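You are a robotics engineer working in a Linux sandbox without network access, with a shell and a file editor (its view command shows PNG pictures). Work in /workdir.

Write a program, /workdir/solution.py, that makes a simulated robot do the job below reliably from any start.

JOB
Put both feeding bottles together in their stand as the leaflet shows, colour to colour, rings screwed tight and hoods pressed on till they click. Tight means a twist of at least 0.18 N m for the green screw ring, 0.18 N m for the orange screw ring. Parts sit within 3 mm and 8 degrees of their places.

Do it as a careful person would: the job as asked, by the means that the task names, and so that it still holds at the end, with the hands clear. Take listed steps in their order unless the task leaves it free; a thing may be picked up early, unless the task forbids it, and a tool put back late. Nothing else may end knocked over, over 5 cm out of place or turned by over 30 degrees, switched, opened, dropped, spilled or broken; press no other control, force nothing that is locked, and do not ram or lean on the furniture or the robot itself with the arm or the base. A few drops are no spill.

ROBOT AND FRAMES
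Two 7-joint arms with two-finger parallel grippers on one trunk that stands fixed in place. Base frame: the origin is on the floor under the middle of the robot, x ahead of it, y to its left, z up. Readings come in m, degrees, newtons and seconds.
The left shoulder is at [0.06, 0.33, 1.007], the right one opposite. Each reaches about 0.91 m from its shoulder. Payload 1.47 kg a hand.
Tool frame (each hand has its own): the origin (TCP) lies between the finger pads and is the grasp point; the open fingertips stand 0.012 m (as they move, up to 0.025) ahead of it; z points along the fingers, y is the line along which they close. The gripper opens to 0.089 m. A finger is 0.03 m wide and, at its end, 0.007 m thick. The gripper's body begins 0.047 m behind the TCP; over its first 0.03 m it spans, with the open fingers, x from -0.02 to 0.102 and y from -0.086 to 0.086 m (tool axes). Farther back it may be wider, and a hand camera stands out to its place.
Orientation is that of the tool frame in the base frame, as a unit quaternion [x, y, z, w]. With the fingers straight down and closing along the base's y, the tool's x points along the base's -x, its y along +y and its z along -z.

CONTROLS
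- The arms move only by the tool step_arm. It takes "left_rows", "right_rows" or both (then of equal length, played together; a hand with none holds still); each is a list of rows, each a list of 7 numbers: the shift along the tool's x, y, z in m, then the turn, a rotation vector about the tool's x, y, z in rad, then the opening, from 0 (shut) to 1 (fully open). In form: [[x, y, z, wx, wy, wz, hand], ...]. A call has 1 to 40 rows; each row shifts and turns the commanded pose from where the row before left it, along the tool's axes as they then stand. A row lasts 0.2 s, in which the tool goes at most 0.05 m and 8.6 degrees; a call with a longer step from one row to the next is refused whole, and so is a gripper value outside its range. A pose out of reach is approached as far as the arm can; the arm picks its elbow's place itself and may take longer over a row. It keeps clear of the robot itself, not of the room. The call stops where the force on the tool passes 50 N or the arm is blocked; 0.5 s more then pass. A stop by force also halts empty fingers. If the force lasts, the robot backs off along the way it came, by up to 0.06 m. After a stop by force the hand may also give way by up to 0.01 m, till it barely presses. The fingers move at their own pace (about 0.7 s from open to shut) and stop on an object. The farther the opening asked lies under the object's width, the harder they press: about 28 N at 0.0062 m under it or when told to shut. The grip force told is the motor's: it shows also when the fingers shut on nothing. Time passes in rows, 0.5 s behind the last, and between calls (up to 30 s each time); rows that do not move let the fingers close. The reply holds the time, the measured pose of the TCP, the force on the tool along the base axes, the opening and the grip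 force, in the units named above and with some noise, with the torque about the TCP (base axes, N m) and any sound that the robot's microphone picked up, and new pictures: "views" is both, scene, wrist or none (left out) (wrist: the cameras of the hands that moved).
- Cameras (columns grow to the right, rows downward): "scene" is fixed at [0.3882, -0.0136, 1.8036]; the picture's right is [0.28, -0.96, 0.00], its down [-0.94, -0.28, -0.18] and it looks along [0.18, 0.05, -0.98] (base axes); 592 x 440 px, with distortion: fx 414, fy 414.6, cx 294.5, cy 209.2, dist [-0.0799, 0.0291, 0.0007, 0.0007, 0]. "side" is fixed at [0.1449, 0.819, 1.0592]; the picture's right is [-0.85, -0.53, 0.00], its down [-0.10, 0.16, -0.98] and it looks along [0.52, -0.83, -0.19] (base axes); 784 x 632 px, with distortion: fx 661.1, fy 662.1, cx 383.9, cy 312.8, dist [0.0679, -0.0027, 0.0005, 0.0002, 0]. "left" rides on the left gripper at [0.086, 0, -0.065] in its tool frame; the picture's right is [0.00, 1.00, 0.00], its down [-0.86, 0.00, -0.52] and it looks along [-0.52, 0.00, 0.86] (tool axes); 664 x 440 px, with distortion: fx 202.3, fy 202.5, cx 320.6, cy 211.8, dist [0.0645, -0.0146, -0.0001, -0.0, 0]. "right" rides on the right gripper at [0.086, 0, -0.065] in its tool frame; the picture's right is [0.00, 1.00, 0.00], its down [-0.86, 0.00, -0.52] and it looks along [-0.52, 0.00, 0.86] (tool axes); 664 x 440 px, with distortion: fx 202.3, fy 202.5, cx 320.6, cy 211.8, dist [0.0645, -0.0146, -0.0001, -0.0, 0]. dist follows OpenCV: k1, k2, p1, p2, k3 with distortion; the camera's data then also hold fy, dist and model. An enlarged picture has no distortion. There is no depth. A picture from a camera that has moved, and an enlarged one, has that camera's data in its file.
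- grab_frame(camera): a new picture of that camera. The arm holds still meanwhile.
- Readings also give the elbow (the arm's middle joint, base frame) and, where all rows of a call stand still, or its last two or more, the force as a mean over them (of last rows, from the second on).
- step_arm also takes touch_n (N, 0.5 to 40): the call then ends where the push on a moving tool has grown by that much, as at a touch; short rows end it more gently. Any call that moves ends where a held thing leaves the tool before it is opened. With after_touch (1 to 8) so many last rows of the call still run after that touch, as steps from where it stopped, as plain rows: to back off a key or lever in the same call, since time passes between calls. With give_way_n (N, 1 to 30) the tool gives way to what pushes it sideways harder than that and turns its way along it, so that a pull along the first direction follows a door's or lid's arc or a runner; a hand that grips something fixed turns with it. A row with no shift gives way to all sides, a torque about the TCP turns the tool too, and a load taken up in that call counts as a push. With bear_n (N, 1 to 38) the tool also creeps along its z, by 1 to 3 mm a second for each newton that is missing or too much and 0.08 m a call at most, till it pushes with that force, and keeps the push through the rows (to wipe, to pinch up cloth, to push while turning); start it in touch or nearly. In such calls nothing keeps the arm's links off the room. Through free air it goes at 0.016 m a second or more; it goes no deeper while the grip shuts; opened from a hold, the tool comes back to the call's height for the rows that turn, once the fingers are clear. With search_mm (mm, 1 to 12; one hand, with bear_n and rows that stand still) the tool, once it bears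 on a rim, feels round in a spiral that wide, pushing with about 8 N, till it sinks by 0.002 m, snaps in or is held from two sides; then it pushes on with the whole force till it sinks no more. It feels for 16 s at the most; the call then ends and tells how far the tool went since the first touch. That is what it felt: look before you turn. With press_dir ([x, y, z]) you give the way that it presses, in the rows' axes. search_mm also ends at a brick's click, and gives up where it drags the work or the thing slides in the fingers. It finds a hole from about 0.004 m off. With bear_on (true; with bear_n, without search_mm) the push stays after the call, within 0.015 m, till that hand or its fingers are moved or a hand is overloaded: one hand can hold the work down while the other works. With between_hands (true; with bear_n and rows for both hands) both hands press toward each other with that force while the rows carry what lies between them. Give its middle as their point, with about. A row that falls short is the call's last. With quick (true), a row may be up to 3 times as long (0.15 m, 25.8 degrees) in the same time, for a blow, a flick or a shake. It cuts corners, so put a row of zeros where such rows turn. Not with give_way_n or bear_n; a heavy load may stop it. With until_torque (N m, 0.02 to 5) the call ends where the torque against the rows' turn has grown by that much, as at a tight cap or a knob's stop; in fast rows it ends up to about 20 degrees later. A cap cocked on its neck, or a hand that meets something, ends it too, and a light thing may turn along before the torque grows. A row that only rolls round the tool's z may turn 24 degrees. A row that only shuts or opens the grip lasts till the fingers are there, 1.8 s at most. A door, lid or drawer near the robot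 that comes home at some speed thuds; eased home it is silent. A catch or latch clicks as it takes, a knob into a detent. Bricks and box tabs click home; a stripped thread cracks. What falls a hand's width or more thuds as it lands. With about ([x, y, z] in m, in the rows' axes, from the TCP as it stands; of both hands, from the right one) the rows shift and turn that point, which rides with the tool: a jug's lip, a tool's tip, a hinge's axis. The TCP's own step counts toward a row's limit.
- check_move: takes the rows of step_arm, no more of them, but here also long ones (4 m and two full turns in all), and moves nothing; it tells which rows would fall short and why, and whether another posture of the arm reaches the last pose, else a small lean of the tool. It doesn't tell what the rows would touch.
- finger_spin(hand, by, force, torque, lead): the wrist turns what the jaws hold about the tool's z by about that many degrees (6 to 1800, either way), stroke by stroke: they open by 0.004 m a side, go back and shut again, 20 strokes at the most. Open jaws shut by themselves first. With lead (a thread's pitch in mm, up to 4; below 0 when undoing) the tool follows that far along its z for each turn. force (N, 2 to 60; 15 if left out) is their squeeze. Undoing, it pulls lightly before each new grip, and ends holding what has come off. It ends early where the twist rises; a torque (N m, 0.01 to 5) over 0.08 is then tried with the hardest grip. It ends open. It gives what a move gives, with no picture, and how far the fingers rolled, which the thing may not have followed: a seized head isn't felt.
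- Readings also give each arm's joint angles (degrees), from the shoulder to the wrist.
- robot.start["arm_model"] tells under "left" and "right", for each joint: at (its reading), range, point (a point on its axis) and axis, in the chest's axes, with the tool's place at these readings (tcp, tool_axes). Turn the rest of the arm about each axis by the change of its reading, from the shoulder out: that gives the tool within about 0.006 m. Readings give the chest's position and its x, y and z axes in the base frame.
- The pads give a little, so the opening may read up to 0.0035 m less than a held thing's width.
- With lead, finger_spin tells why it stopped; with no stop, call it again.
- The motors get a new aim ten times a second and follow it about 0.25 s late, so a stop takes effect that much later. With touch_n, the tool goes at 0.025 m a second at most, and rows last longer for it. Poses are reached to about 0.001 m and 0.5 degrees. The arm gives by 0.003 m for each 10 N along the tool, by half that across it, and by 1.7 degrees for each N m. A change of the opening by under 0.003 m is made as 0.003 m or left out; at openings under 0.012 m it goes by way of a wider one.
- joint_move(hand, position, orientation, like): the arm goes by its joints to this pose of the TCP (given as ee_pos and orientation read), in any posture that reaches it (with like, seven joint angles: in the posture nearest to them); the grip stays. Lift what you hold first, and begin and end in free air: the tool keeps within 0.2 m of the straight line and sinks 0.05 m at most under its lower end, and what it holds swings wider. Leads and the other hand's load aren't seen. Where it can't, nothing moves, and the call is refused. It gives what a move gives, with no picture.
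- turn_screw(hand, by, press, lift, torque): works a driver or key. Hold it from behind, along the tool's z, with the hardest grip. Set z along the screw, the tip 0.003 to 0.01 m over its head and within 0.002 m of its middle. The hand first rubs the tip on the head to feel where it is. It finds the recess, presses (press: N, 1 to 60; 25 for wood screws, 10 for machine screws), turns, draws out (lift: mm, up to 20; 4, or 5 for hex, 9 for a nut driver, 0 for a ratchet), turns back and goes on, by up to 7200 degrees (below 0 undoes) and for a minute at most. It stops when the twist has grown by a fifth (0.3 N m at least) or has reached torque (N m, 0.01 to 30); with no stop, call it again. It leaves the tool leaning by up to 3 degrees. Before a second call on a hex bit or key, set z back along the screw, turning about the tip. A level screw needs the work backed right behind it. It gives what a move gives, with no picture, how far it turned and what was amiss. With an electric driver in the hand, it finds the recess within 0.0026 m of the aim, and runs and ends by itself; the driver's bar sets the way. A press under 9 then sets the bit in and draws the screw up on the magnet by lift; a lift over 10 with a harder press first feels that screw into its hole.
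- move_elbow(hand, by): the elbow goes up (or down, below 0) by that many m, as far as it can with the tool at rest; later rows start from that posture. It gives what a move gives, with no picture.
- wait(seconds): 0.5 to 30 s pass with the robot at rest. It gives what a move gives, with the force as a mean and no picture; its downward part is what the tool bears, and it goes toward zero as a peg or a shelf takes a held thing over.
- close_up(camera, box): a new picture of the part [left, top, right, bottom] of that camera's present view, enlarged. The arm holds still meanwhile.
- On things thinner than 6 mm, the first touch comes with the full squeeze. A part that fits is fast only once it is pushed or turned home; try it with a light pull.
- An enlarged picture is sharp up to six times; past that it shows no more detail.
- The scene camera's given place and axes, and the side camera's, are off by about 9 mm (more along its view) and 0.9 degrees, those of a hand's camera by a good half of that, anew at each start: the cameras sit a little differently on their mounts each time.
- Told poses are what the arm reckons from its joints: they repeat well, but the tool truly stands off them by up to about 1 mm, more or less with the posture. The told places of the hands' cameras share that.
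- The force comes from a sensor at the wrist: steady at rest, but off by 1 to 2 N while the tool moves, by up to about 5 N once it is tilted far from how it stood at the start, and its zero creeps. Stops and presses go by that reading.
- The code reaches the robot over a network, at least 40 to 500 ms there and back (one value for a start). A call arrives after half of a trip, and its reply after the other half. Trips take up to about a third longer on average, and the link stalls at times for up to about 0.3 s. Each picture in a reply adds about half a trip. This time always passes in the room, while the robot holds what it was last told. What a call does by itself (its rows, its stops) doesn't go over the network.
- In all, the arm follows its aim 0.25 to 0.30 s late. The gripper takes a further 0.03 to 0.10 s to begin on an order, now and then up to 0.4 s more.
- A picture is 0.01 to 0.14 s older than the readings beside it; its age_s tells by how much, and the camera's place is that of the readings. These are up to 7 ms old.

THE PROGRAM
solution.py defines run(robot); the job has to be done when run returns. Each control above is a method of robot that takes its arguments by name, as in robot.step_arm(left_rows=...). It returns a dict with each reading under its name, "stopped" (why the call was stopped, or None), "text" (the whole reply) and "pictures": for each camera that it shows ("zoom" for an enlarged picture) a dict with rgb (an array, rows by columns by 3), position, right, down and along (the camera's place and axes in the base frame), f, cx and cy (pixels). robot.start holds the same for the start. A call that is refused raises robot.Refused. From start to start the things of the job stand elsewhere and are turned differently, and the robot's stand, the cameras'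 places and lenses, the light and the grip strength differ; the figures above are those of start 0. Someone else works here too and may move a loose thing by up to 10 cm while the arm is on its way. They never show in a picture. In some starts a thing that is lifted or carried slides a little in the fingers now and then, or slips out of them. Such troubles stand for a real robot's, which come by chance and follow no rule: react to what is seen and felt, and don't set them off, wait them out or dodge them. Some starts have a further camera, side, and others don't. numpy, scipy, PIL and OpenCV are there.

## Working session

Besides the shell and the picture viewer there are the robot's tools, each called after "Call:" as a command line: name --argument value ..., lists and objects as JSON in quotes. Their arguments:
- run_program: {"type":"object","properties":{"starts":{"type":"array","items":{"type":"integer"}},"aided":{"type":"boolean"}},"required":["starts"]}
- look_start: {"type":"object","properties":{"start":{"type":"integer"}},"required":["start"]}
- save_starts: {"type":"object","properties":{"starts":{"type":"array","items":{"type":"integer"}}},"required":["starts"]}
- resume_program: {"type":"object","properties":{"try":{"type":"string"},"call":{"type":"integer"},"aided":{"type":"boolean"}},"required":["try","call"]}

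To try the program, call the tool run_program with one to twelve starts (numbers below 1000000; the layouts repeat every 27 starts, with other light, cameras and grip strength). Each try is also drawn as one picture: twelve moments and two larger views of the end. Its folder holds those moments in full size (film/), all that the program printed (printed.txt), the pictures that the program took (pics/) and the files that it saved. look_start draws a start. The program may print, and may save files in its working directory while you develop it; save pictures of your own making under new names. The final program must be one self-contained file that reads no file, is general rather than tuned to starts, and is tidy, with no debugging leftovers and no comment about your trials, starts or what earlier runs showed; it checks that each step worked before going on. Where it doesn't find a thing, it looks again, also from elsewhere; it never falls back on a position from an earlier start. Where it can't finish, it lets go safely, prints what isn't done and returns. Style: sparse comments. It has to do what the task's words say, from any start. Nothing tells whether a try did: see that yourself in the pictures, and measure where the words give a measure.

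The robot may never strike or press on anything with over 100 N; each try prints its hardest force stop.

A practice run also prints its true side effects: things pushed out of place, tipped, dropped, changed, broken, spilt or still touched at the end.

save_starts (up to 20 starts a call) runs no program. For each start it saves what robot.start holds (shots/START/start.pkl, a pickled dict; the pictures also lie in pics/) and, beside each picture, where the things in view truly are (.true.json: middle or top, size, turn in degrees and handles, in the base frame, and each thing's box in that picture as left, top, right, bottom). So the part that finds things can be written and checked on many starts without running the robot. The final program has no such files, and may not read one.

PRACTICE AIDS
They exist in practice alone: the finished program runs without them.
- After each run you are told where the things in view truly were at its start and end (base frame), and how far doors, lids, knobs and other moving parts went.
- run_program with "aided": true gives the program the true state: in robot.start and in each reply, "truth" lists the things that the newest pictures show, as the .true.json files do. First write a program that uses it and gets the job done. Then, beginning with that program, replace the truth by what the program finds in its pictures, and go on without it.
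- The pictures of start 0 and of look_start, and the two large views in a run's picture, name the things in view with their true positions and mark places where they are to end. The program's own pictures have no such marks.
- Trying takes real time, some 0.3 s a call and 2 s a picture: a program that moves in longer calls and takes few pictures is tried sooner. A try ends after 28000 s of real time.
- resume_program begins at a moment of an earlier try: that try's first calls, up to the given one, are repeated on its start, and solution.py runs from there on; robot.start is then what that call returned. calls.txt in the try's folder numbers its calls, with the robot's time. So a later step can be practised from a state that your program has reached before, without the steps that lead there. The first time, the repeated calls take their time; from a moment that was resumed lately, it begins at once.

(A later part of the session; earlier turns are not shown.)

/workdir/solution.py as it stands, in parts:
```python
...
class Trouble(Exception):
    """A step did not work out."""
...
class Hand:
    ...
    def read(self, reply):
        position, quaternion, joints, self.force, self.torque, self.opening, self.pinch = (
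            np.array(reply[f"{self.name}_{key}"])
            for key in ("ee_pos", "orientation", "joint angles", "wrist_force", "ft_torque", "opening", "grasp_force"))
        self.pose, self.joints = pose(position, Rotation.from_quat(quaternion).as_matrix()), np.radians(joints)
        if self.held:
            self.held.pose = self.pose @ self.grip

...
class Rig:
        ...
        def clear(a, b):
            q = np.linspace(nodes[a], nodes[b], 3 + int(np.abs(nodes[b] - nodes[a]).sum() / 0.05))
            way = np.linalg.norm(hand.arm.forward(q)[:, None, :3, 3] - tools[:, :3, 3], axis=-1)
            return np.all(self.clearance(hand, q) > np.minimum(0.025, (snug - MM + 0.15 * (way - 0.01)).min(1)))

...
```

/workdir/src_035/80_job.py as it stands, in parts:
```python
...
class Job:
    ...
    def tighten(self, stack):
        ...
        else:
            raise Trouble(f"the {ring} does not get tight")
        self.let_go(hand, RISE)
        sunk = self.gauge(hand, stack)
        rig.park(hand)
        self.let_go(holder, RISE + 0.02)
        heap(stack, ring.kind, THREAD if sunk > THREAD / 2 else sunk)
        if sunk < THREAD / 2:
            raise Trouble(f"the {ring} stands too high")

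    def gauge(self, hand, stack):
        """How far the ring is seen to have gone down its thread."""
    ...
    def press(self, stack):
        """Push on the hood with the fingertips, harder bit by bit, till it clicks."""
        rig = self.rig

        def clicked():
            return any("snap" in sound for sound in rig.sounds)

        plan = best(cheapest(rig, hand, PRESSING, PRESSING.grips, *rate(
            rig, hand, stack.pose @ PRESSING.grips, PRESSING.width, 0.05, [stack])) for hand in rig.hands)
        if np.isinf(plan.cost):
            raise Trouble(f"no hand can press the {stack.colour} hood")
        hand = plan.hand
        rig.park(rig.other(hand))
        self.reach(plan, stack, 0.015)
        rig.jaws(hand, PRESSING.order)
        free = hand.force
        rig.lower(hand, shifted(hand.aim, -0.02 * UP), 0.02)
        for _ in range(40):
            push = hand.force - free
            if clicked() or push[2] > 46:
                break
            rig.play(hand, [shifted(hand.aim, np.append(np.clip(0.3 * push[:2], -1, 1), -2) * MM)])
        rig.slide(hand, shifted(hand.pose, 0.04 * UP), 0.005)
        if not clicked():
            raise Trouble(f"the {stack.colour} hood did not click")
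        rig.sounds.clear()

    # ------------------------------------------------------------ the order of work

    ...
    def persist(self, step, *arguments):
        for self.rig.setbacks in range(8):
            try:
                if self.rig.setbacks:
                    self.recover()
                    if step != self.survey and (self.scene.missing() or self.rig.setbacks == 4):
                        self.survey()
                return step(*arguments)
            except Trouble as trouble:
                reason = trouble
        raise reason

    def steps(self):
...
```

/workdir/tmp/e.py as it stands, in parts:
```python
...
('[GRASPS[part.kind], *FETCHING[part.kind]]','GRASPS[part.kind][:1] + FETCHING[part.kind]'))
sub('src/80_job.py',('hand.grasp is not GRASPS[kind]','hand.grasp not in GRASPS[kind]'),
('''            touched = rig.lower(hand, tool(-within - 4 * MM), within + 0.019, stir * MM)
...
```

```bash
cd /workdir && cat src/60_rig.py; cat dev/99_debug.py; cat build.sh
```

```text
# ---------------------------------------------------------------- moving the robot

class Hand:
    def __init__(self, start, name):
        self.name, self.side = name, 1 if name == "left" else -1
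        self.arm, self.lens = Arm(start, name), start["pictures"][name]
        self.camera, self.wood = MOUNT, (0, 0)
        self.held = self.grip = self.grasp = self.haven = None
        self.read(start)
        self.aim, self.order = self.pose, FULL_OPENING
        self.aside, self.over_table = self.posture((0.36, 0.45, 1.08), 0), self.posture((0.45, 0.28, 1.03), 0)

    @property
    def parking(self):
        return self.over_table if self.held else self.aside

    def read(self, reply):
        position, quaternion, joints, self.force, self.torque, self.opening, self.pinch = (
            np.array(reply[f"{self.name}_{key}"])
            for key in ("ee_pos", "orientation", "joint angles", "wrist_force", "ft_torque", "opening", "grasp_force"))
        self.pose, self.joints = pose(position, Rotation.from_quat(quaternion).as_matrix()), np.radians(joints)
        if self.held:
            self.held.pose = self.pose @ self.grip

    def posture(self, position, tilt):
        """Joint angles for a place on the hand's own side, with the camera outward."""
        return self.arm.postures(pose(np.multiply(position, (1, self.side, 1)), tool_axes(180, -tilt))[None])[0][0]

    def load(self, radius):
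        return with_radii(apply(self.grip, self.held.shape.cloud), radius) if self.held else np.zeros((0, 4))

    def spheres(self):
        """The gripper and its load, in the tool frame."""
        return np.vstack([hand_spheres(self.opening), self.load(2 * MM)])

    def body(self, q):
        return np.vstack([carried(self.arm.forward(q), self.spheres()), self.arm.spheres(q)])


class Rig:
    def __init__(self, robot, scene):
        self.robot, self.scene, self.sounds = robot, scene, []
        self.hands = [Hand(robot.start, name) for name in HANDS]
        self.setbacks, self.random = 0, np.random.default_rng(0)

    def chance(self, shape):
        return self.random.normal(0, 3 * self.setbacks, shape)

    def other(self, hand):
        return self.hands[hand is self.hands[0]]

    def call(self, control, **arguments):
        try:
            reply = getattr(self.robot, control)(**arguments)
        except self.robot.Refused as refusal:
            raise Trouble(f"{control} was refused: {refusal}") from None
        for hand in self.hands:
            if f"{hand.name}_ee_pos" in reply:
                hand.read(reply)
        self.sounds.append(str(reply.get("heard")))
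        return reply

    def play(self, hand, path, **options):
        """Lead the tool through the poses, one a row; tells why it stopped early, if it did."""
        rows, aim = [], hand.aim
        for goal in path:
            # The robot takes four decimals, so each row makes up for the rounding of the last.
            step = inverse(aim) @ goal
            row = np.round([*step[:3, 3], *Rotation.from_matrix(step[:3, :3]).as_rotvec()], 4)
            aim = aim @ pose(row[:3], Rotation.from_rotvec(row[3:]).as_matrix())
            rows.append([*row.tolist(), min(hand.order / FULL_OPENING, 1)])
        for first in range(0, len(rows), 40):
            stopped = self.call("step_arm", **{f"{hand.name}_rows": rows[first:first + 40]}, **options)["stopped"]
            if stopped:
                hand.aim = hand.pose
                if "left the tool" in stopped:
                    raise Trouble(stopped)
                return stopped
        hand.aim = aim
        return None

    def slide(self, hand, goal, step=0.03, **options):
        """Move the tool straight through free air."""
        stopped = self.play(hand, line(hand.aim, goal, step), **options)
        if stopped or np.linalg.norm((hand.pose - goal)[:3, 3]) > 5 * MM:
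            hand.aim = hand.pose
            raise Trouble(stopped or f"the {hand.name} hand fell short")
        hand.aim = between(goal, hand.pose, 3)[0]

    def lower(self, hand, goal, slowly, stir=0):
        """Go down toward the goal, at last slowly and in circles of this radius; tells whether it met something."""
        above = shifted(goal, UP * min(slowly, (hand.aim - goal)[2, 3] + stir))
        last = line(above, goal, MM / 3 if stir else MM)
        last = shifted(last, stir * turn(UP, 45 * np.arange(len(last)))[:, 0])
        return bool(self.play(hand, np.concatenate([line(hand.aim, above, 4 * MM), last]), touch_n=3.5))

    def jaws(self, hand, width):
        """Set the opening, and wait till the fingers are there or have come to rest on something."""
        hand.order, before = width, np.inf
        for _ in range(5):
            # A part that gives in the grip is apt to be reported as having left it.
            with contextlib.suppress(Trouble):
                self.play(hand, [hand.aim] * 2)
            if abs(hand.opening - before) < 0.4 * MM or (abs(hand.opening - width) < 2 * MM and hand.pinch < 0.8):
                break
            before = hand.opening

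    def grips(self, hand, grasp):
        """Whether the fingers have stopped on something of the grasp's width; one reading is too little for a no."""
        for again in range(3):
            if again:
                self.call("wait", seconds=0.5)
            if hand.pinch > 0.8 and max(grasp.width - 0.007, 0.003) < hand.opening < grasp.width + 0.003:
                return True
        return False

    def clearance(self, hand, q):
        """How clear the arm, its gripper and its load are of everything else at these joint angles."""
        tool, links = carried(hand.arm.forward(q), hand.spheres()), hand.arm.spheres(q)[..., 3:, :]
        every, other = np.concatenate([tool, links], -2), self.other(hand)
        return np.min([self.scene.room(every, [hand.held]), 2 * headroom(every),
                       apart(every, np.vstack([other.body(other.joints), TRUNK])) - 0.01], 0)

    def route(self, hand, goal):
        """Joint angles to pass through on a clear way to the goal."""
        ends = np.array([hand.joints, goal])
        tools, snug = hand.arm.forward(ends), self.clearance(hand, ends)

        @functools.cache
        def clear(a, b):
            q = np.linspace(nodes[a], nodes[b], 3 + int(np.abs(nodes[b] - nodes[a]).sum() / 0.05))
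            way = np.linalg.norm(hand.arm.forward(q)[:, None, :3, 3] - tools[:, :3, 3], axis=-1)
            return np.all(self.clearance(hand, q) > np.minimum(0.025, (snug - MM + 0.15 * (way - 0.01)).min(1)))

        nodes, detours = [*ends, hand.parking, hand.posture((0.45, 0.2, 1.15), 0)], []
        for q, tool in zip(ends, tools):
            inward = unit((hand.arm.shoulder - tool[:3, 3]) * (1, 1, 0))
            offsets = lattice((0, 0.04, 0.12), [0], (0.04, 0.1, 0.2), 0)[:, :3] @ np.array([inward, Y, UP])
            raised, reached = hand.arm.solve(shifted(tool, offsets), q, 10, posture=False)
            strays = q + self.chance((50 * self.setbacks, 7)) / 12
            strays = strays[(hand.arm.slack(strays) > 3) & (self.clearance(hand, strays) > 0.025)][:12]
            detours.append([()] + [(len(nodes) + k,) for k in range(reached.sum() + len(strays))])
            nodes += [*raised[reached], *strays]
        ways = [(0, *leave, *via, *arrive, 1) for leave, arrive, via in itertools.product(*detours, ((), (2,), (3,)))]
        ways.sort(key=lambda way: 0.3 * len(way) + np.abs(np.diff([nodes[k] for k in way], axis=0)).sum())
        for way in ways:
            if all(clear(a, b) for a, b in zip(way, way[1:])):
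                return [q for a, b in zip(way, way[1:]) for q in np.linspace(
                    nodes[a], nodes[b], 2 + int(np.abs(nodes[b] - nodes[a])[:6].max() / 1.3))[1:]]
        raise Trouble(f"the {hand.name} hand has no clear way")

    def travel(self, hand, goal):
        for q in self.route(hand, goal):
            self.swing(hand, q)
        self.call("wait", seconds=0.5)

    def swing(self, hand, q, splits=2):
        """Go straight through joint space; where the robot will not, in two halves."""
        T = hand.arm.forward(q)
        try:
            stopped = self.call("joint_move", hand=hand.name, position=T[:3, 3].tolist(), like=np.degrees(q).tolist(),
                                orientation=Rotation.from_matrix(T[:3, :3]).as_quat().tolist())["stopped"]
        except Trouble:
            if not splits:
                raise
            for goal in ((hand.joints + q) / 2, q):
                self.swing(hand, goal, splits - 1)
            return
        hand.aim = hand.pose if stopped else T
        if stopped:
            raise Trouble(stopped)

    def park(self, hand):
        if np.linalg.norm((hand.arm.forward(hand.parking) - hand.pose)[:3, 3]) > 0.02:
            self.travel(hand, hand.parking)

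    def blinds(self, hand, tool):
        """The spheres of the robot that may hide things from the hand's camera."""
        other = self.other(hand)
        return np.vstack([carried(tool, hand_spheres(hand.opening)[:-4]),
                          carried(other.pose, hand_spheres(other.opening))])

    def sight(self, hand, tool):
        return Sight(hand.lens, tool @ hand.camera, self.blinds(hand, tool))

    def picture(self, hand, box):
        return self.call("close_up", camera=hand.name, box=[int(side) for side in box])["pictures"]["zoom"]

    def view(self, hand, box):
        picture = self.picture(hand, box)
        axes = Rotation.from_matrix(np.column_stack([picture[key] for key in ("right", "down", "along")]))
        hand.pose = pose(picture["position"], axes.as_matrix()) @ inverse(MOUNT)
        if hand.held:
            hand.held.pose = hand.pose @ hand.grip
        return View(picture, hand.pose @ hand.camera, hand.wood, self.blinds(hand, hand.pose))

    def look(self, hand, things, margin=0.012):
        """An enlarged picture of the things."""
        sight = self.sight(hand, hand.pose)
        points = np.vstack([thing.cloud for thing in things])
        around = margin * np.vstack([sight.axes.T[:2], -sight.axes.T[:2]])
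        uv = np.clip(sight.project(points[:, None] + around), 0, sight.size)
        low, high = uv.min((0, 1)), uv.max((0, 1))
        half = sight.size / 2 * max(1 / 6, *(high - low) / sight.size)
        middle = np.clip((low + high) / 2, half, sight.size - half)
        return self.view(hand, [*middle - half, *middle + half])

    def calibrate(self, hand):
        """Find how the camera truly sits on the gripper."""
        for place in ((0.68, 0.14, 1.08), (0.62, 0.05, 1.08), (0.58, 0.2, 1.1)):
            self.travel(hand, hand.posture(place, 45))
            pictures, widths = [], []
            for width in (0.3 * FULL_OPENING, FULL_OPENING):
                self.jaws(hand, width)
                pictures.append(self.picture(hand, [170, 225, 470, 424]))
                widths.append(hand.opening)
            camera, support = calibrate(pictures, widths)
            if support > 0.85:
                return camera
        raise Trouble(f"the {hand.name} camera does not show the fingers clearly")


# ================= development hooks =================
import pickle, time, traceback
np.set_printoptions(precision=1, suppress=True, linewidth=220)
DBG = dict(n=0, truth={}, views=[], depth=0, t0=time.time(), last=None)
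def _log(*a): print(f"{DBG['n']:3d}", ' ' * DBG['depth'] + ' '.join(str(x) for x in a))
def _true(thing):
    name = {'bottle': thing.colour + ' feeding bottle', 'teat': 'teat', 'vent tube': 'vent tube', 'stack': 'bottle stand', 'rack': 'drip rack', 'plate': 'bottle stand'}.get(thing.kind, str(thing))
    C = [t for t in DBG['last'] or [] if t['name'] == name]
    if not C or thing.pose is None: return ''
    def mid(t):
        c = np.array(t['centre'])
        return c + turn(UP, t['yaw'])[:, 0] * (-.046 if thing.colour == 'green' else .046) + UP * (thing.middle[2] - c[2]) if thing.kind == 'stack' else c
    t = min(C, key=lambda t: np.linalg.norm(mid(t) - thing.middle))
    return f"err {(thing.middle - mid(t)) / MM} tilt {angle(thing.axis, UP):.1f}/{t['tilt']}"
_call = Rig.call
def call(self, control, **a):
    DBG['n'] += 1
    try: r = _call(self, control, **a)
    except Trouble as e:
        _log('REFUSED', control, str(e)[:300])
        if 'like' in a:
            h = self.hands[HANDS.index(a['hand'])]; P = h.arm.forward(np.linspace(h.joints, np.radians(a['like']), 21))[:, :3, 3]
            _log('   from', np.degrees(h.joints).round(), 'to', np.round(a['like']), 'dev %.0f sink %.0f' % (np.linalg.norm(P - np.linspace(P[0], P[-1], 21), axis=1).max() / MM, (min(P[0, 2], P[-1, 2]) - P[:, 2].min()) / MM))
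        raise
    if r.get('truth'): DBG['last'] = r['truth']
    name = a.get('hand') or next((k[:-5] for k in a if k.endswith('_rows')), None)
    if name:
        h = self.hands[HANDS.index(name)]
        extra = [l[:110] for l in r['text'].split('\n') if l and not l.startswith(('left_', 'right_', 'chest', 'clock', 'left joints', 'right joints', 'stopped:'))]
        _log('.', control[:5], name[0], len(a.get(name + '_rows', [])) or '', np.round(h.pose[:3, 3] / MM, 1), 'F', h.force, 'Tz %.2f op %.1f' % (h.torque[2], h.opening / MM), r[name + '_grasp_force'],
             'dq %.0f' % np.abs(np.degrees(h.joints) - a['like']).max() if 'like' in a else '', extra or '')
    return r
Rig.call = call
_play = Rig.play
def play(self, hand, path, **o):
    r = _play(self, hand, path, **o)
    if not r and len(path) > 2: _log('  miss', (hand.pose - path[-1])[:3, 3] / MM, '%.2f' % np.degrees(Rotation.from_matrix(hand.pose[:3, :3].T @ path[-1][:3, :3]).magnitude()))
    return r
Rig.play = play
_view, _picture = Rig.view, Rig.picture
def picture(self, hand, box):
    DBG['pic'] = _picture(self, hand, box); return DBG['pic']
def view(self, hand, box):
    v = _view(self, hand, box); p = DBG['pic']
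    DBG['views'].append(dict(n=DBG['n'], hand=hand.name, pic={k: p[k] for k in p if k != 'rgb'}, jpg=cv2.imencode('.jpg', p['rgb'], [cv2.IMWRITE_JPEG_QUALITY, 95, cv2.IMWRITE_JPEG_SAMPLING_FACTOR, cv2.IMWRITE_JPEG_SAMPLING_FACTOR_444])[1], tool=hand.pose, camera=hand.camera, wood=hand.wood, robot=v.robot, opening=hand.opening,
                             things=[(t.kind, t.colour, t.pose.copy(), t is hand.held, [(l.kind, l.colour, l.pose) for l in getattr(t.shape, 'layers', [])]) for t in self.scene.things()], truth=DBG['last']))
    return v
Rig.view, Rig.picture = view, picture
_fit_thing = fit_thing
def fit_thing(thing, views, others, spread, **o):
    f, s = _fit_thing(thing, views, others, spread, **o)
    if len(views) == 1 and DBG.get('in') != 'survey': _log('fit', thing, 'sup %.2f' % s, 'n', len(visible_outline(f, views[0], others)[0]), 'mv', (f.middle - thing.middle) / MM, '%.1f' % angle(f.axis, thing.axis), _true(f))
    return f, s
_rated = rated
def rated(thing, support, views, others):
    r = _rated(thing, support, views, others)
    if DBG.get('in') == 'inspect': _log('rating %.2f' % r[0])
    return r
def _wrap(cls, name):
    f = getattr(cls, name)
    def g(self, *a, **k):
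        def d(x):
            if isinstance(x, Plan): return '%s tilt %.0f cost %.0f w%.0f q%s' % (x.hand.name + ' slant' * x.slant, angle(x.grip[:3, 2], -UP) * np.sign(x.grip[2, 0] + 1e-9), x.cost, x.grasp.width / MM, np.degrees(x.joints).round().astype(int).tolist())
            return x.name if isinstance(x, Hand) else str(x) if isinstance(x, (Thing, str)) else ''
        _log('>', name, *map(d, a)); DBG['depth'] += 1; old = DBG.get('in'); DBG['in'] = name
        try:
            r = f(self, *a, **k)
            if name == 'survey':
                for t in self.scene.things(): _log(t, np.round(t.middle / MM), _true(t))
            return r
        except Trouble as e:
            if not getattr(e, 'told', 0): _log('!! TROUBLE', str(e)[:200]); e.told = 1; DBG.setdefault('troubles', []).append(f"{DBG['n']}:{str(e)[:70]}")
            raise
        finally: DBG['depth'] -= 1; DBG['in'] = old
    setattr(cls, name, g)
for _n in [n for n in 'survey pick put_down relocate seat add reach tighten press recover inspect gauge flip clear_way make_room'.split() if hasattr(Job, n)]: _wrap(Job, _n)
_run = run
def run(robot):
    try: _run(robot)
    except Exception: print(traceback.format_exc()[-1500:])
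    pickle.dump(DBG['views'], open('views.pkl', 'wb'))
    print(' ' * 4000, '\nEND calls', DBG['n'], 'real %.0f cpu %.0f' % (time.time() - DBG['t0'], time.process_time()), DBG.get('troubles'))
#!/bin/bash
# build.sh [dev]
cd /workdir; cat src/*.py > solution.py; [ "$1" = dev ] && cat dev/99_debug.py >> solution.py; python -c "import ast;ast.parse(open('solution.py').read())"; wc -l solution.py
```

```bash
cd /workdir && python3 - <<'E'
p='src/80_job.py'; s=open(p).read()
def sub(a,b):
    global s
    assert s.count(a)==1,a
    s=s.replace(a,b)
sub('''            raise Trouble(f"the {ring} stands too high")
''','''            raise Trouble(f"the {ring} stands too high")
        print(f"The {ring} is tight at {most:.2f} N m.")
''')
sub('''        rig.sounds.clear()
''','''        rig.sounds.clear()
        print(f"The {stack.colour} hood has clicked.")
''')
sub('''            except Trouble as trouble:
                reason = trouble
''','''            except Trouble as trouble:
                print(f"Setback: {trouble}.")
                reason = trouble
''')
open(p,'w').write(s)
E
./build.sh && diff tmp/solution_035.py solution.py
```

```text
1974 solution.py
1873a1874
>         print(f"The {ring} is tight at {most:.2f} N m.")
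1908a1910
>         print(f"The {stack.colour} hood has clicked.")
1939a1942
>                 print(f"Setback: {trouble}.")
```

Call:
run_program --starts '[188,189,190,191,192,193,194,195,196,197]' --aided false

```text
start 188: the program ran to its end; ended at 1021 s after 570 calls; force stops 0; side effects: none; picture: runs/036_start188/film.png
truly, at the start (base frame, m): bottle stand middle [0.524, 0.109, 0.757], turned -87.0 degrees; green feeding bottle middle [0.429, -0.24, 0.799], turned -4.0 degrees; vent tube middle [0.672, -0.02, 0.754], turned 3.0 degrees; teat middle [0.413, 0.136, 0.761], turned 42.0 degrees; orange feeding bottle middle [0.674, -0.184, 0.799], turned -70.0 degrees; vent tube middle [0.577, -0.171, 0.754], turned 23.0 degrees; teat middle [0.495, -0.149, 0.761], turned -82.0 degrees; green screw ring middle [0.393, -0.146, 0.75], turned -61.0 degrees; green hood middle [0.491, -0.321, 0.765], turned 13.0 degrees; orange screw ring middle [0.634, -0.337, 0.75], turned 135.0 degrees; orange hood middle [0.589, -0.039, 0.765], turned -170.0 degrees; drip rack middle [0.65, 0.18, 0.774], turned -90.0 degrees; cone sieve middle [0.465, -0.52, 0.774], turned -90.0 degrees
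truly, at the end (base frame, m): bottle stand middle [0.526, 0.109, 0.757], turned -87.0 degrees; green feeding bottle middle [0.524, 0.155, 0.809], turned 24.0 degrees; vent tube middle [0.524, 0.155, 0.845], turned 25.0 degrees; teat middle [0.529, 0.062, 0.892], turned 23.0 degrees; orange feeding bottle middle [0.528, 0.062, 0.809], turned -41.0 degrees; vent tube middle [0.529, 0.062, 0.845], turned -144.0 degrees; teat middle [0.525, 0.154, 0.892], turned -48.0 degrees; green screw ring middle [0.524, 0.155, 0.866], turned 166.0 degrees; green hood middle [0.524, 0.155, 0.895], turned 58.0 degrees; orange screw ring middle [0.528, 0.062, 0.866], turned 7.0 degrees; orange hood middle [0.528, 0.062, 0.895], turned -169.0 degrees; cone sieve middle [0.465, -0.52, 0.774], turned -90.0 degrees; pulp cup middle [0.465, -0.63, 0.769], turned -90.0 degrees; press bowl middle [0.629, -0.5, 0.773], turned -12.0 degrees
The green screw ring is tight at 0.32 N m.
The orange screw ring is tight at 0.32 N m.
The green hood has clicked.
The orange hood has clicked.

start 189: the program ran to its end; ended at 1302 s after 728 calls; force stops 0; side effects: none; picture: runs/036_start189/film.png
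truly, at the start (base frame, m): bottle stand middle [0.697, 0.043, 0.757], turned -90.0 degrees; green feeding bottle middle [0.725, -0.13, 0.799], turned -113.0 degrees; vent tube middle [0.818, 0.337, 0.754], turned -113.0 degrees; teat middle [0.573, 0.071, 0.761], turned 170.0 degrees; orange feeding bottle middle [0.692, -0.252, 0.799], turned -37.0 degrees; vent tube middle [0.56, 0.277, 0.754], turned -111.0 degrees; teat middle [0.551, -0.14, 0.761], turned -24.0 degrees; green screw ring middle [0.593, 0.142, 0.75], turned 9.0 degrees; green hood middle [0.536, -0.239, 0.765], turned -180.0 degrees; orange screw ring middle [0.589, -0.037, 0.75], turned 135.0 degrees; orange hood middle [0.641, 0.241, 0.765], turned -7.0 degrees; cone sieve middle [0.565, -0.42, 0.774], turned -90.0 degrees; drip rack middle [0.736, 0.269, 0.774], turned -86.0 degrees; press bowl middle [0.729, -0.4, 0.773], turned -12.0 degrees
truly, at the end (base frame, m): bottle stand middle [0.697, 0.043, 0.757], turned -90.0 degrees; green feeding bottle middle [0.698, 0.088, 0.809], turned -99.0 degrees; vent tube middle [0.697, -0.003, 0.845], turned -172.0 degrees; teat middle [0.698, -0.003, 0.892], turned 170.0 degrees; orange feeding bottle middle [0.698, -0.003, 0.809], turned -7.0 degrees; vent tube middle [0.698, 0.088, 0.845], turned -6.0 degrees; teat middle [0.698, 0.089, 0.892], turned 21.0 degrees; green screw ring middle [0.698, 0.088, 0.866], turned 174.0 degrees; green hood middle [0.698, 0.088, 0.895], turned -150.0 degrees; orange screw ring middle [0.698, -0.003, 0.866], turned -35.0 degrees; orange hood middle [0.698, -0.003, 0.895], turned -37.0 degrees; cone sieve middle [0.565, -0.42, 0.774], turned -90.0 degrees; pulp cup middle [0.565, -0.53, 0.769], turned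 -90.0 degrees; berry press crank middle [0.574, -0.652, 0.762], turned -84.0 degrees
Setback: the blue vent tube does not sit right.
The green screw ring is tight at 0.51 N m.
The orange screw ring is tight at 0.29 N m.
The green hood has clicked.
Setback: the orange hood is not where it was.
The orange hood has clicked.

start 190: the program ran to its end; ended at 1108 s after 575 calls; force stops 0; side effects: none; picture: runs/036_start190/film.png
truly, at the start (base frame, m): bottle stand middle [0.658, 0.137, 0.757], turned -94.0 degrees; green feeding bottle middle [0.675, -0.03, 0.799], turned 12.0 degrees; vent tube middle [0.763, 0.422, 0.753], turned 25.0 degrees; teat middle [0.539, 0.188, 0.761], turned 129.0 degrees; orange feeding bottle middle [0.687, -0.119, 0.799], turned -119.0 degrees; vent tube middle [0.664, 0.428, 0.754], turned -50.0 degrees; teat middle [0.468, 0.243, 0.761], turned -157.0 degrees; green screw ring middle [0.518, 0.103, 0.75], turned 109.0 degrees; green hood middle [0.561, -0.097, 0.765], turned -115.0 degrees; orange screw ring middle [0.499, 0.009, 0.75], turned 110.0 degrees; orange hood middle [0.506, 0.363, 0.765], turned -41.0 degrees; drip rack middle [0.715, 0.362, 0.774], turned -99.0 degrees; cone sieve middle [0.515, -0.37, 0.774], turned -90.0 degrees
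truly, at the end (base frame, m): bottle stand middle [0.658, 0.138, 0.757], turned -94.0 degrees; green feeding bottle middle [0.662, 0.184, 0.809], turned 27.0 degrees; vent tube middle [0.656, 0.092, 0.845], turned 153.0 degrees; teat middle [0.656, 0.092, 0.892], turned 155.0 degrees; orange feeding bottle middle [0.655, 0.092, 0.809], turned -102.0 degrees; vent tube middle [0.662, 0.184, 0.845], turned 54.0 degrees; teat middle [0.662, 0.184, 0.892], turned -158.0 degrees; green screw ring middle [0.662, 0.184, 0.866], turned -48.0 degrees; green hood middle [0.662, 0.184, 0.895], turned -85.0 degrees; orange screw ring middle [0.655, 0.092, 0.866], turned -77.0 degrees; orange hood middle [0.655, 0.092, 0.895], turned -56.0 degrees; cone sieve middle [0.515, -0.37, 0.774], turned -90.0 degrees; pulp cup middle [0.515, -0.48, 0.769], turned -90.0 degrees; berry press crank middle [0.524, -0.602, 0.762], turned -84.0 degrees; juice cup middle [0.515, -0.72, 0.769], turned -90.0 degrees
The green screw ring is tight at 0.31 N m.
The orange screw ring is tight at 0.29 N m.
The green hood has clicked.
The orange hood has clicked.

start 191: the program ran to its end; ended at 867 s after 560 calls; force stops 0; side effects: none; picture: runs/036_start191/film.png
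truly, at the start (base frame, m): bottle stand middle [0.603, -0.068, 0.757], turned -90.0 degrees; green feeding bottle middle [0.496, -0.007, 0.799], turned 25.0 degrees; vent tube middle [0.561, 0.206, 0.754], turned 89.0 degrees; teat middle [0.705, -0.024, 0.761], turned -110.0 degrees; orange feeding bottle middle [0.42, -0.291, 0.799], turned 35.0 degrees; vent tube middle [0.673, 0.217, 0.755], turned -157.0 degrees; teat middle [0.567, 0.104, 0.761], turned 77.0 degrees; green screw ring middle [0.488, 0.131, 0.75], turned 12.0 degrees; green hood middle [0.596, -0.387, 0.765], turned 103.0 degrees; orange screw ring middle [0.611, -0.302, 0.75], turned -37.0 degrees; orange hood middle [0.404, 0.035, 0.765], turned 130.0 degrees; drip rack middle [0.671, 0.139, 0.774], turned -67.0 degrees; cone sieve middle [0.465, -0.52, 0.774], turned -90.0 degrees; press bowl middle [0.629, -0.5, 0.773], turned -12.0 degrees; pulp cup middle [0.465, -0.63, 0.769], turned -90.0 degrees; leaflet middle [0.853, -0.032, 0.873], turned -89.0 degrees
truly, at the end (base frame, m): bottle stand middle [0.604, -0.068, 0.757], turned -89.0 degrees; green feeding bottle middle [0.604, -0.022, 0.809], turned 27.0 degrees; vent tube middle [0.605, -0.114, 0.845], turned 92.0 degrees; teat middle [0.605, -0.114, 0.892], turned -136.0 degrees; orange feeding bottle middle [0.605, -0.114, 0.809], turned 66.0 degrees; vent tube middle [0.604, -0.021, 0.845], turned -18.0 degrees; teat middle [0.604, -0.022, 0.892], turned 74.0 degrees; green screw ring middle [0.604, -0.022, 0.866], turned -175.0 degrees; green hood middle [0.604, -0.022, 0.895], turned 72.0 degrees; orange screw ring middle [0.605, -0.114, 0.866], turned 147.0 degrees; orange hood middle [0.605, -0.114, 0.895], turned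 104.0 degrees; cone sieve middle [0.465, -0.52, 0.774], turned -90.0 degrees; pulp cup middle [0.465, -0.63, 0.769], turned -90.0 degrees; press bowl middle [0.629, -0.5, 0.773], turned -12.0 degrees
The green screw ring is tight at 0.29 N m.
The orange screw ring is tight at 0.30 N m.
The green hood has clicked.
The orange hood has clicked.

start 192: the program ran to its end; ended at 1020 s after 621 calls; force stops 0; side effects: none; picture: runs/036_start192/film.png
truly, at the start (base frame, m): bottle stand middle [0.648, 0.056, 0.757], turned -2.0 degrees; green feeding bottle middle [0.527, -0.1, 0.799], turned -82.0 degrees; vent tube middle [0.521, 0.206, 0.754], turned 125.0 degrees; teat middle [0.788, 0.059, 0.761], turned 59.0 degrees; orange feeding bottle middle [0.74, -0.095, 0.799], turned -128.0 degrees; vent tube middle [0.854, 0.308, 0.754], turned -55.0 degrees; teat middle [0.531, -0.262, 0.761], turned -89.0 degrees; green screw ring middle [0.507, 0.034, 0.75], turned -18.0 degrees; green hood middle [0.532, -0.185, 0.765], turned 163.0 degrees; orange screw ring middle [0.613, -0.092, 0.75], turned -75.0 degrees; orange hood middle [0.628, 0.206, 0.765], turned -46.0 degrees; drip rack middle [0.751, 0.254, 0.774], turned -104.0 degrees
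truly, at the end (base frame, m): bottle stand middle [0.648, 0.056, 0.757], turned -2.0 degrees; green feeding bottle middle [0.603, 0.057, 0.809], turned -70.0 degrees; vent tube middle [0.603, 0.056, 0.845], turned -171.0 degrees; teat middle [0.603, 0.057, 0.892], turned 32.0 degrees; orange feeding bottle middle [0.695, 0.054, 0.809], turned -115.0 degrees; vent tube middle [0.696, 0.054, 0.845], turned 32.0 degrees; teat middle [0.696, 0.054, 0.892], turned -73.0 degrees; green screw ring middle [0.603, 0.057, 0.866], turned 165.0 degrees; green hood middle [0.603, 0.057, 0.895], turned 177.0 degrees; orange screw ring middle [0.695, 0.054, 0.866], turned 104.0 degrees; orange hood middle [0.695, 0.054, 0.895], turned -60.0 degrees; cone sieve middle [0.565, -0.47, 0.774], turned -90.0 degrees; pulp cup middle [0.565, -0.58, 0.769], turned -90.0 degrees
The green screw ring is tight at 0.33 N m.
The orange screw ring is tight at 0.60 N m.
The green hood has clicked.
The orange hood has clicked.

start 193: the program ran to its end; ended at 1041 s after 681 calls; force stops 0; side effects: none; picture: runs/036_start193/film.png
truly, at the start (base frame, m): bottle stand middle [0.652, 0.137, 0.757], turned 65.0 degrees; green feeding bottle middle [0.7, -0.014, 0.799], turned 18.0 degrees; vent tube middle [0.676, 0.331, 0.753], turned -29.0 degrees; teat middle [0.531, 0.165, 0.761], turned -155.0 degrees; orange feeding bottle middle [0.592, -0.14, 0.799], turned -79.0 degrees; vent tube middle [0.712, 0.422, 0.754], turned -41.0 degrees; teat middle [0.604, -0.023, 0.761], turned 146.0 degrees; green screw ring middle [0.48, 0.31, 0.75], turned -93.0 degrees; green hood middle [0.43, -0.102, 0.765], turned 74.0 degrees; orange screw ring middle [0.536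, -0.227, 0.75], turned -76.0 degrees; orange hood middle [0.398, 0.146, 0.765], turned -23.0 degrees; cone sieve middle [0.465, -0.37, 0.774], turned -90.0 degrees; press bowl middle [0.629, -0.35, 0.773], turned -12.0 degrees; pulp cup middle [0.465, -0.48, 0.769], turned -90.0 degrees; drip rack middle [0.621, 0.348, 0.774], turned -107.0 degrees
truly, at the end (base frame, m): bottle stand middle [0.651, 0.137, 0.757], turned 65.0 degrees; green feeding bottle middle [0.632, 0.094, 0.809], turned 32.0 degrees; vent tube middle [0.672, 0.178, 0.845], turned 40.0 degrees; teat middle [0.671, 0.178, 0.892], turned 156.0 degrees; orange feeding bottle middle [0.671, 0.178, 0.809], turned -18.0 degrees; vent tube middle [0.632, 0.094, 0.845], turned 149.0 degrees; teat middle [0.632, 0.095, 0.892], turned 148.0 degrees; green screw ring middle [0.632, 0.094, 0.866], turned 63.0 degrees; green hood middle [0.632, 0.094, 0.895], turned 103.0 degrees; orange screw ring middle [0.671, 0.178, 0.866], turned 140.0 degrees; orange hood middle [0.671, 0.178, 0.895], turned 12.0 degrees; cone sieve middle [0.465, -0.37, 0.774], turned -90.0 degrees; pulp cup middle [0.465, -0.48, 0.769], turned -90.0 degrees; berry press crank middle [0.474, -0.602, 0.762], turned -84.0 degrees; drip rack middle [0.621, 0.348, 0.774], turned -107.0 degrees; press bowl middle [0.629, -0.35, 0.773], turned -12.0 degrees
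The green screw ring is tight at 0.31 N m.
The orange screw ring is tight at 0.34 N m.
The green hood has clicked.
Setback: the orange hood is not where it was.
The orange hood has clicked.

start 194: the program ran to its end; ended at 937 s after 579 calls; force stops 0; side effects: none; picture: runs/036_start194/film.png
truly, at the start (base frame, m): bottle stand middle [0.66, 0.045, 0.757], turned -90.0 degrees; green feeding bottle middle [0.713, -0.128, 0.799], turned 62.0 degrees; vent tube middle [0.742, 0.388, 0.754], turned 95.0 degrees; teat middle [0.455, 0.145, 0.761], turned 53.0 degrees; orange feeding bottle middle [0.619, -0.249, 0.799], turned 92.0 degrees; vent tube middle [0.712, 0.187, 0.754], turned 176.0 degrees; teat middle [0.595, 0.313, 0.761], turned 96.0 degrees; green screw ring middle [0.556, 0.131, 0.75], turned 161.0 degrees; green hood middle [0.537, 0.018, 0.765], turned 24.0 degrees; orange screw ring middle [0.6, -0.145, 0.75], turned -79.0 degrees; orange hood middle [0.466, 0.269, 0.765], turned -138.0 degrees; drip rack middle [0.713, 0.307, 0.774], turned -99.0 degrees
truly, at the end (base frame, m): bottle stand middle [0.661, 0.047, 0.757], turned -90.0 degrees; green feeding bottle middle [0.662, 0.093, 0.809], turned 78.0 degrees; vent tube middle [0.662, 0.002, 0.845], turned 125.0 degrees; teat middle [0.662, 0.093, 0.892], turned 73.0 degrees; orange feeding bottle middle [0.662, 0.001, 0.809], turned 107.0 degrees; vent tube middle [0.663, 0.093, 0.845], turned -38.0 degrees; teat middle [0.662, 0.002, 0.892], turned 65.0 degrees; green screw ring middle [0.662, 0.093, 0.866], turned -28.0 degrees; green hood middle [0.662, 0.093, 0.895], turned 54.0 degrees; orange screw ring middle [0.662, 0.001, 0.866],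 turned 121.0 degrees; orange hood middle [0.662, 0.001, 0.895], turned -168.0 degrees; cone sieve middle [0.515, -0.42, 0.774], turned -90.0 degrees; pulp cup middle [0.515, -0.53, 0.769], turned -90.0 degrees; berry press crank middle [0.524, -0.652, 0.762], turned -84.0 degrees; press bowl middle [0.679, -0.4, 0.773], turned -12.0 degrees
The green screw ring is tight at 0.32 N m.
The orange screw ring is tight at 0.29 N m.
The green hood has clicked.
The orange hood has clicked.

start 195: the program ran to its end; ended at 923 s after 606 calls; force stops 0; side effects: none; picture: runs/036_start195/film.png
truly, at the start (base frame, m): bottle stand middle [0.597, 0.143, 0.757], turned 100.0 degrees; green feeding bottle middle [0.551, -0.196, 0.799], turned -129.0 degrees; vent tube middle [0.763, 0.435, 0.754], turned -63.0 degrees; teat middle [0.582, 0.375, 0.761], turned 132.0 degrees; orange feeding bottle middle [0.655, -0.117, 0.799], turned 75.0 degrees; vent tube middle [0.557, 0.336, 0.754], turned -9.0 degrees; teat middle [0.434, 0.053, 0.761], turned -117.0 degrees; green screw ring middle [0.516, -0.025, 0.75], turned 77.0 degrees; green hood middle [0.761, -0.203, 0.765], turned -40.0 degrees; orange screw ring middle [0.433, -0.227, 0.75], turned 21.0 degrees; orange hood middle [0.46, 0.346, 0.765], turned 133.0 degrees; drip rack middle [0.671, 0.354, 0.774], turned -91.0 degrees; cone sieve middle [0.465, -0.37, 0.774], turned -90.0 degrees
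truly, at the end (base frame, m): bottle stand middle [0.597, 0.143, 0.757], turned 100.0 degrees; green feeding bottle middle [0.606, 0.098, 0.809], turned -99.0 degrees; vent tube middle [0.606, 0.097, 0.845], turned -177.0 degrees; teat middle [0.59, 0.188, 0.892], turned 124.0 degrees; orange feeding bottle middle [0.59, 0.189, 0.809], turned 109.0 degrees; vent tube middle [0.59, 0.188, 0.845], turned -40.0 degrees; teat middle [0.606, 0.097, 0.892], turned -118.0 degrees; green screw ring middle [0.606, 0.098, 0.866], turned -82.0 degrees; green hood middle [0.606, 0.098, 0.895], turned -10.0 degrees; orange screw ring middle [0.59, 0.189, 0.866], turned -106.0 degrees; orange hood middle [0.59, 0.189, 0.895], turned 124.0 degrees; cone sieve middle [0.465, -0.37, 0.774], turned -90.0 degrees; pulp cup middle [0.465, -0.48, 0.769], turned -90.0 degrees; berry press crank middle [0.474, -0.602, 0.762], turned -84.0 degrees; press bowl middle [0.629, -0.35, 0.773], turned -12.0 degrees; juice cup middle [0.465, -0.72, 0.769], turned -90.0 degrees
Setback: the green stack is not where it was.
The green screw ring is tight at 0.31 N m.
The orange screw ring is tight at 0.29 N m.
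The green hood has clicked.
The orange hood has clicked.

start 196: the program ran to its end; ended at 1092 s after 630 calls; force stops 0; side effects: none; picture: runs/036_start196/film.png
truly, at the start (base frame, m): bottle stand middle [0.678, -0.023, 0.757], turned -146.0 degrees; green feeding bottle middle [0.605, -0.161, 0.799], turned -20.0 degrees; vent tube middle [0.651, 0.21, 0.754], turned -51.0 degrees; teat middle [0.743, 0.181, 0.761], turned -117.0 degrees; orange feeding bottle middle [0.71, -0.258, 0.799], turned -121.0 degrees; vent tube middle [0.788, 0.325, 0.755], turned 130.0 degrees; teat middle [0.519, 0.084, 0.761], turned -116.0 degrees; green screw ring middle [0.622, 0.112, 0.75], turned -9.0 degrees; green hood middle [0.592, -0.266, 0.765], turned -145.0 degrees; orange screw ring middle [0.516, -0.016, 0.75], turned -71.0 degrees; orange hood middle [0.538, 0.203, 0.765], turned 62.0 degrees; cone sieve middle [0.565, -0.42, 0.774], turned -90.0 degrees; press bowl middle [0.729, -0.4, 0.773], turned -12.0 degrees; pulp cup middle [0.565, -0.53, 0.769], turned -90.0 degrees
truly, at the end (base frame, m): bottle stand middle [0.678, -0.022, 0.757], turned -147.0 degrees; green feeding bottle middle [0.717, 0.004, 0.809], turned -6.0 degrees; vent tube middle [0.717, 0.004, 0.845], turned -9.0 degrees; teat middle [0.64, -0.046, 0.892], turned 168.0 degrees; orange feeding bottle middle [0.64, -0.047, 0.809], turned -91.0 degrees; vent tube middle [0.64, -0.046, 0.845], turned 154.0 degrees; teat middle [0.717, 0.003, 0.892], turned -115.0 degrees; green screw ring middle [0.717, 0.004, 0.866], turned 161.0 degrees; green hood middle [0.717, 0.004, 0.895], turned -115.0 degrees; orange screw ring middle [0.64, -0.047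, 0.866], turned 116.0 degrees; orange hood middle [0.64, -0.047, 0.895], turned 47.0 degrees; cone sieve middle [0.565, -0.42, 0.774], turned -90.0 degrees; pulp cup middle [0.565, -0.53, 0.769], turned -90.0 degrees; berry press crank middle [0.574, -0.652, 0.762], turned -84.0 degrees
The green screw ring is tight at 0.35 N m.
The orange screw ring is tight at 0.30 N m.
The green hood has clicked.
The orange hood has clicked.

start 197: the program ran to its end; ended at 690 s after 380 calls; force stops 0; side effects: none; picture: runs/036_start197/film.png
truly, at the start (base frame, m): bottle stand middle [0.69, 0.019, 0.757], turned 96.0 degrees; green feeding bottle middle [0.58, -0.13, 0.799], turned -167.0 degrees; vent tube middle [0.5, 0.363, 0.754], turned 156.0 degrees; teat middle [0.55, 0.268, 0.761], turned 96.0 degrees; orange feeding bottle middle [0.697, -0.163, 0.799], turned -127.0 degrees; vent tube middle [0.537, 0.18, 0.754], turned -120.0 degrees; teat middle [0.508, -0.047, 0.761], turned 98.0 degrees; green screw ring middle [0.893, 0.285, 0.75], turned 73.0 degrees; green hood middle [0.557, -0.255, 0.765], turned -59.0 degrees; orange screw ring middle [0.495, -0.148, 0.75], turned -60.0 degrees; orange hood middle [0.607, 0.192, 0.765], turned 98.0 degrees; cone sieve middle [0.515, -0.42, 0.774], turned -90.0 degrees; drip rack middle [0.7, 0.28, 0.774], turned -90.0 degrees; press bowl middle [0.679, -0.4, 0.773], turned -12.0 degrees
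truly, at the end (base frame, m): bottle stand middle [0.69, 0.019, 0.757], turned 96.0 degrees; green feeding bottle middle [0.695, -0.027, 0.809], turned -151.0 degrees; vent tube middle [0.686, 0.063, 0.845], turned -41.0 degrees; teat middle [0.686, 0.064, 0.892], turned -10.0 degrees; orange feeding bottle middle [0.685, 0.064, 0.809], turned -97.0 degrees; vent tube middle [0.695, -0.027, 0.845], turned 133.0 degrees; teat middle [0.695, -0.027, 0.892], turned 113.0 degrees; green screw ring middle [0.961, 0.266, 0.75], turned 72.0 degrees; green hood middle [0.557, -0.255, 0.765], turned -59.0 degrees; orange screw ring middle [0.495, -0.148, 0.75], turned -60.0 degrees; orange hood middle [0.607, 0.192, 0.765], turned 98.0 degrees; cone sieve middle [0.515, -0.42, 0.774], turned -90.0 degrees; pulp cup middle [0.515, -0.53, 0.769], turned -90.0 degrees; berry press crank middle [0.524, -0.652, 0.762], turned -84.0 degrees; press bowl middle [0.679, -0.4, 0.773], turned -12.0 degrees
Setback: the fingers did not close on the green screw ring.
Setback: the green screw ring is not where it was.
Setback: no screw ring for the green stack is to be seen.
Setback: no hand can take the green screw ring.
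Setback: no hand can take the green screw ring.
Setback: no hand can take the green screw ring.
Setback: no hand can take the green screw ring.
Setback: no hand can take the green screw ring.
Gave up: no hand can take the green screw ring. Not done: screw ring on the green side; screw ring on the orange side; green ring screwed tight; orange ring screwed tight; hood on the green side; green hood pressed on; hood on the orange side; orange hood pressed on.
```

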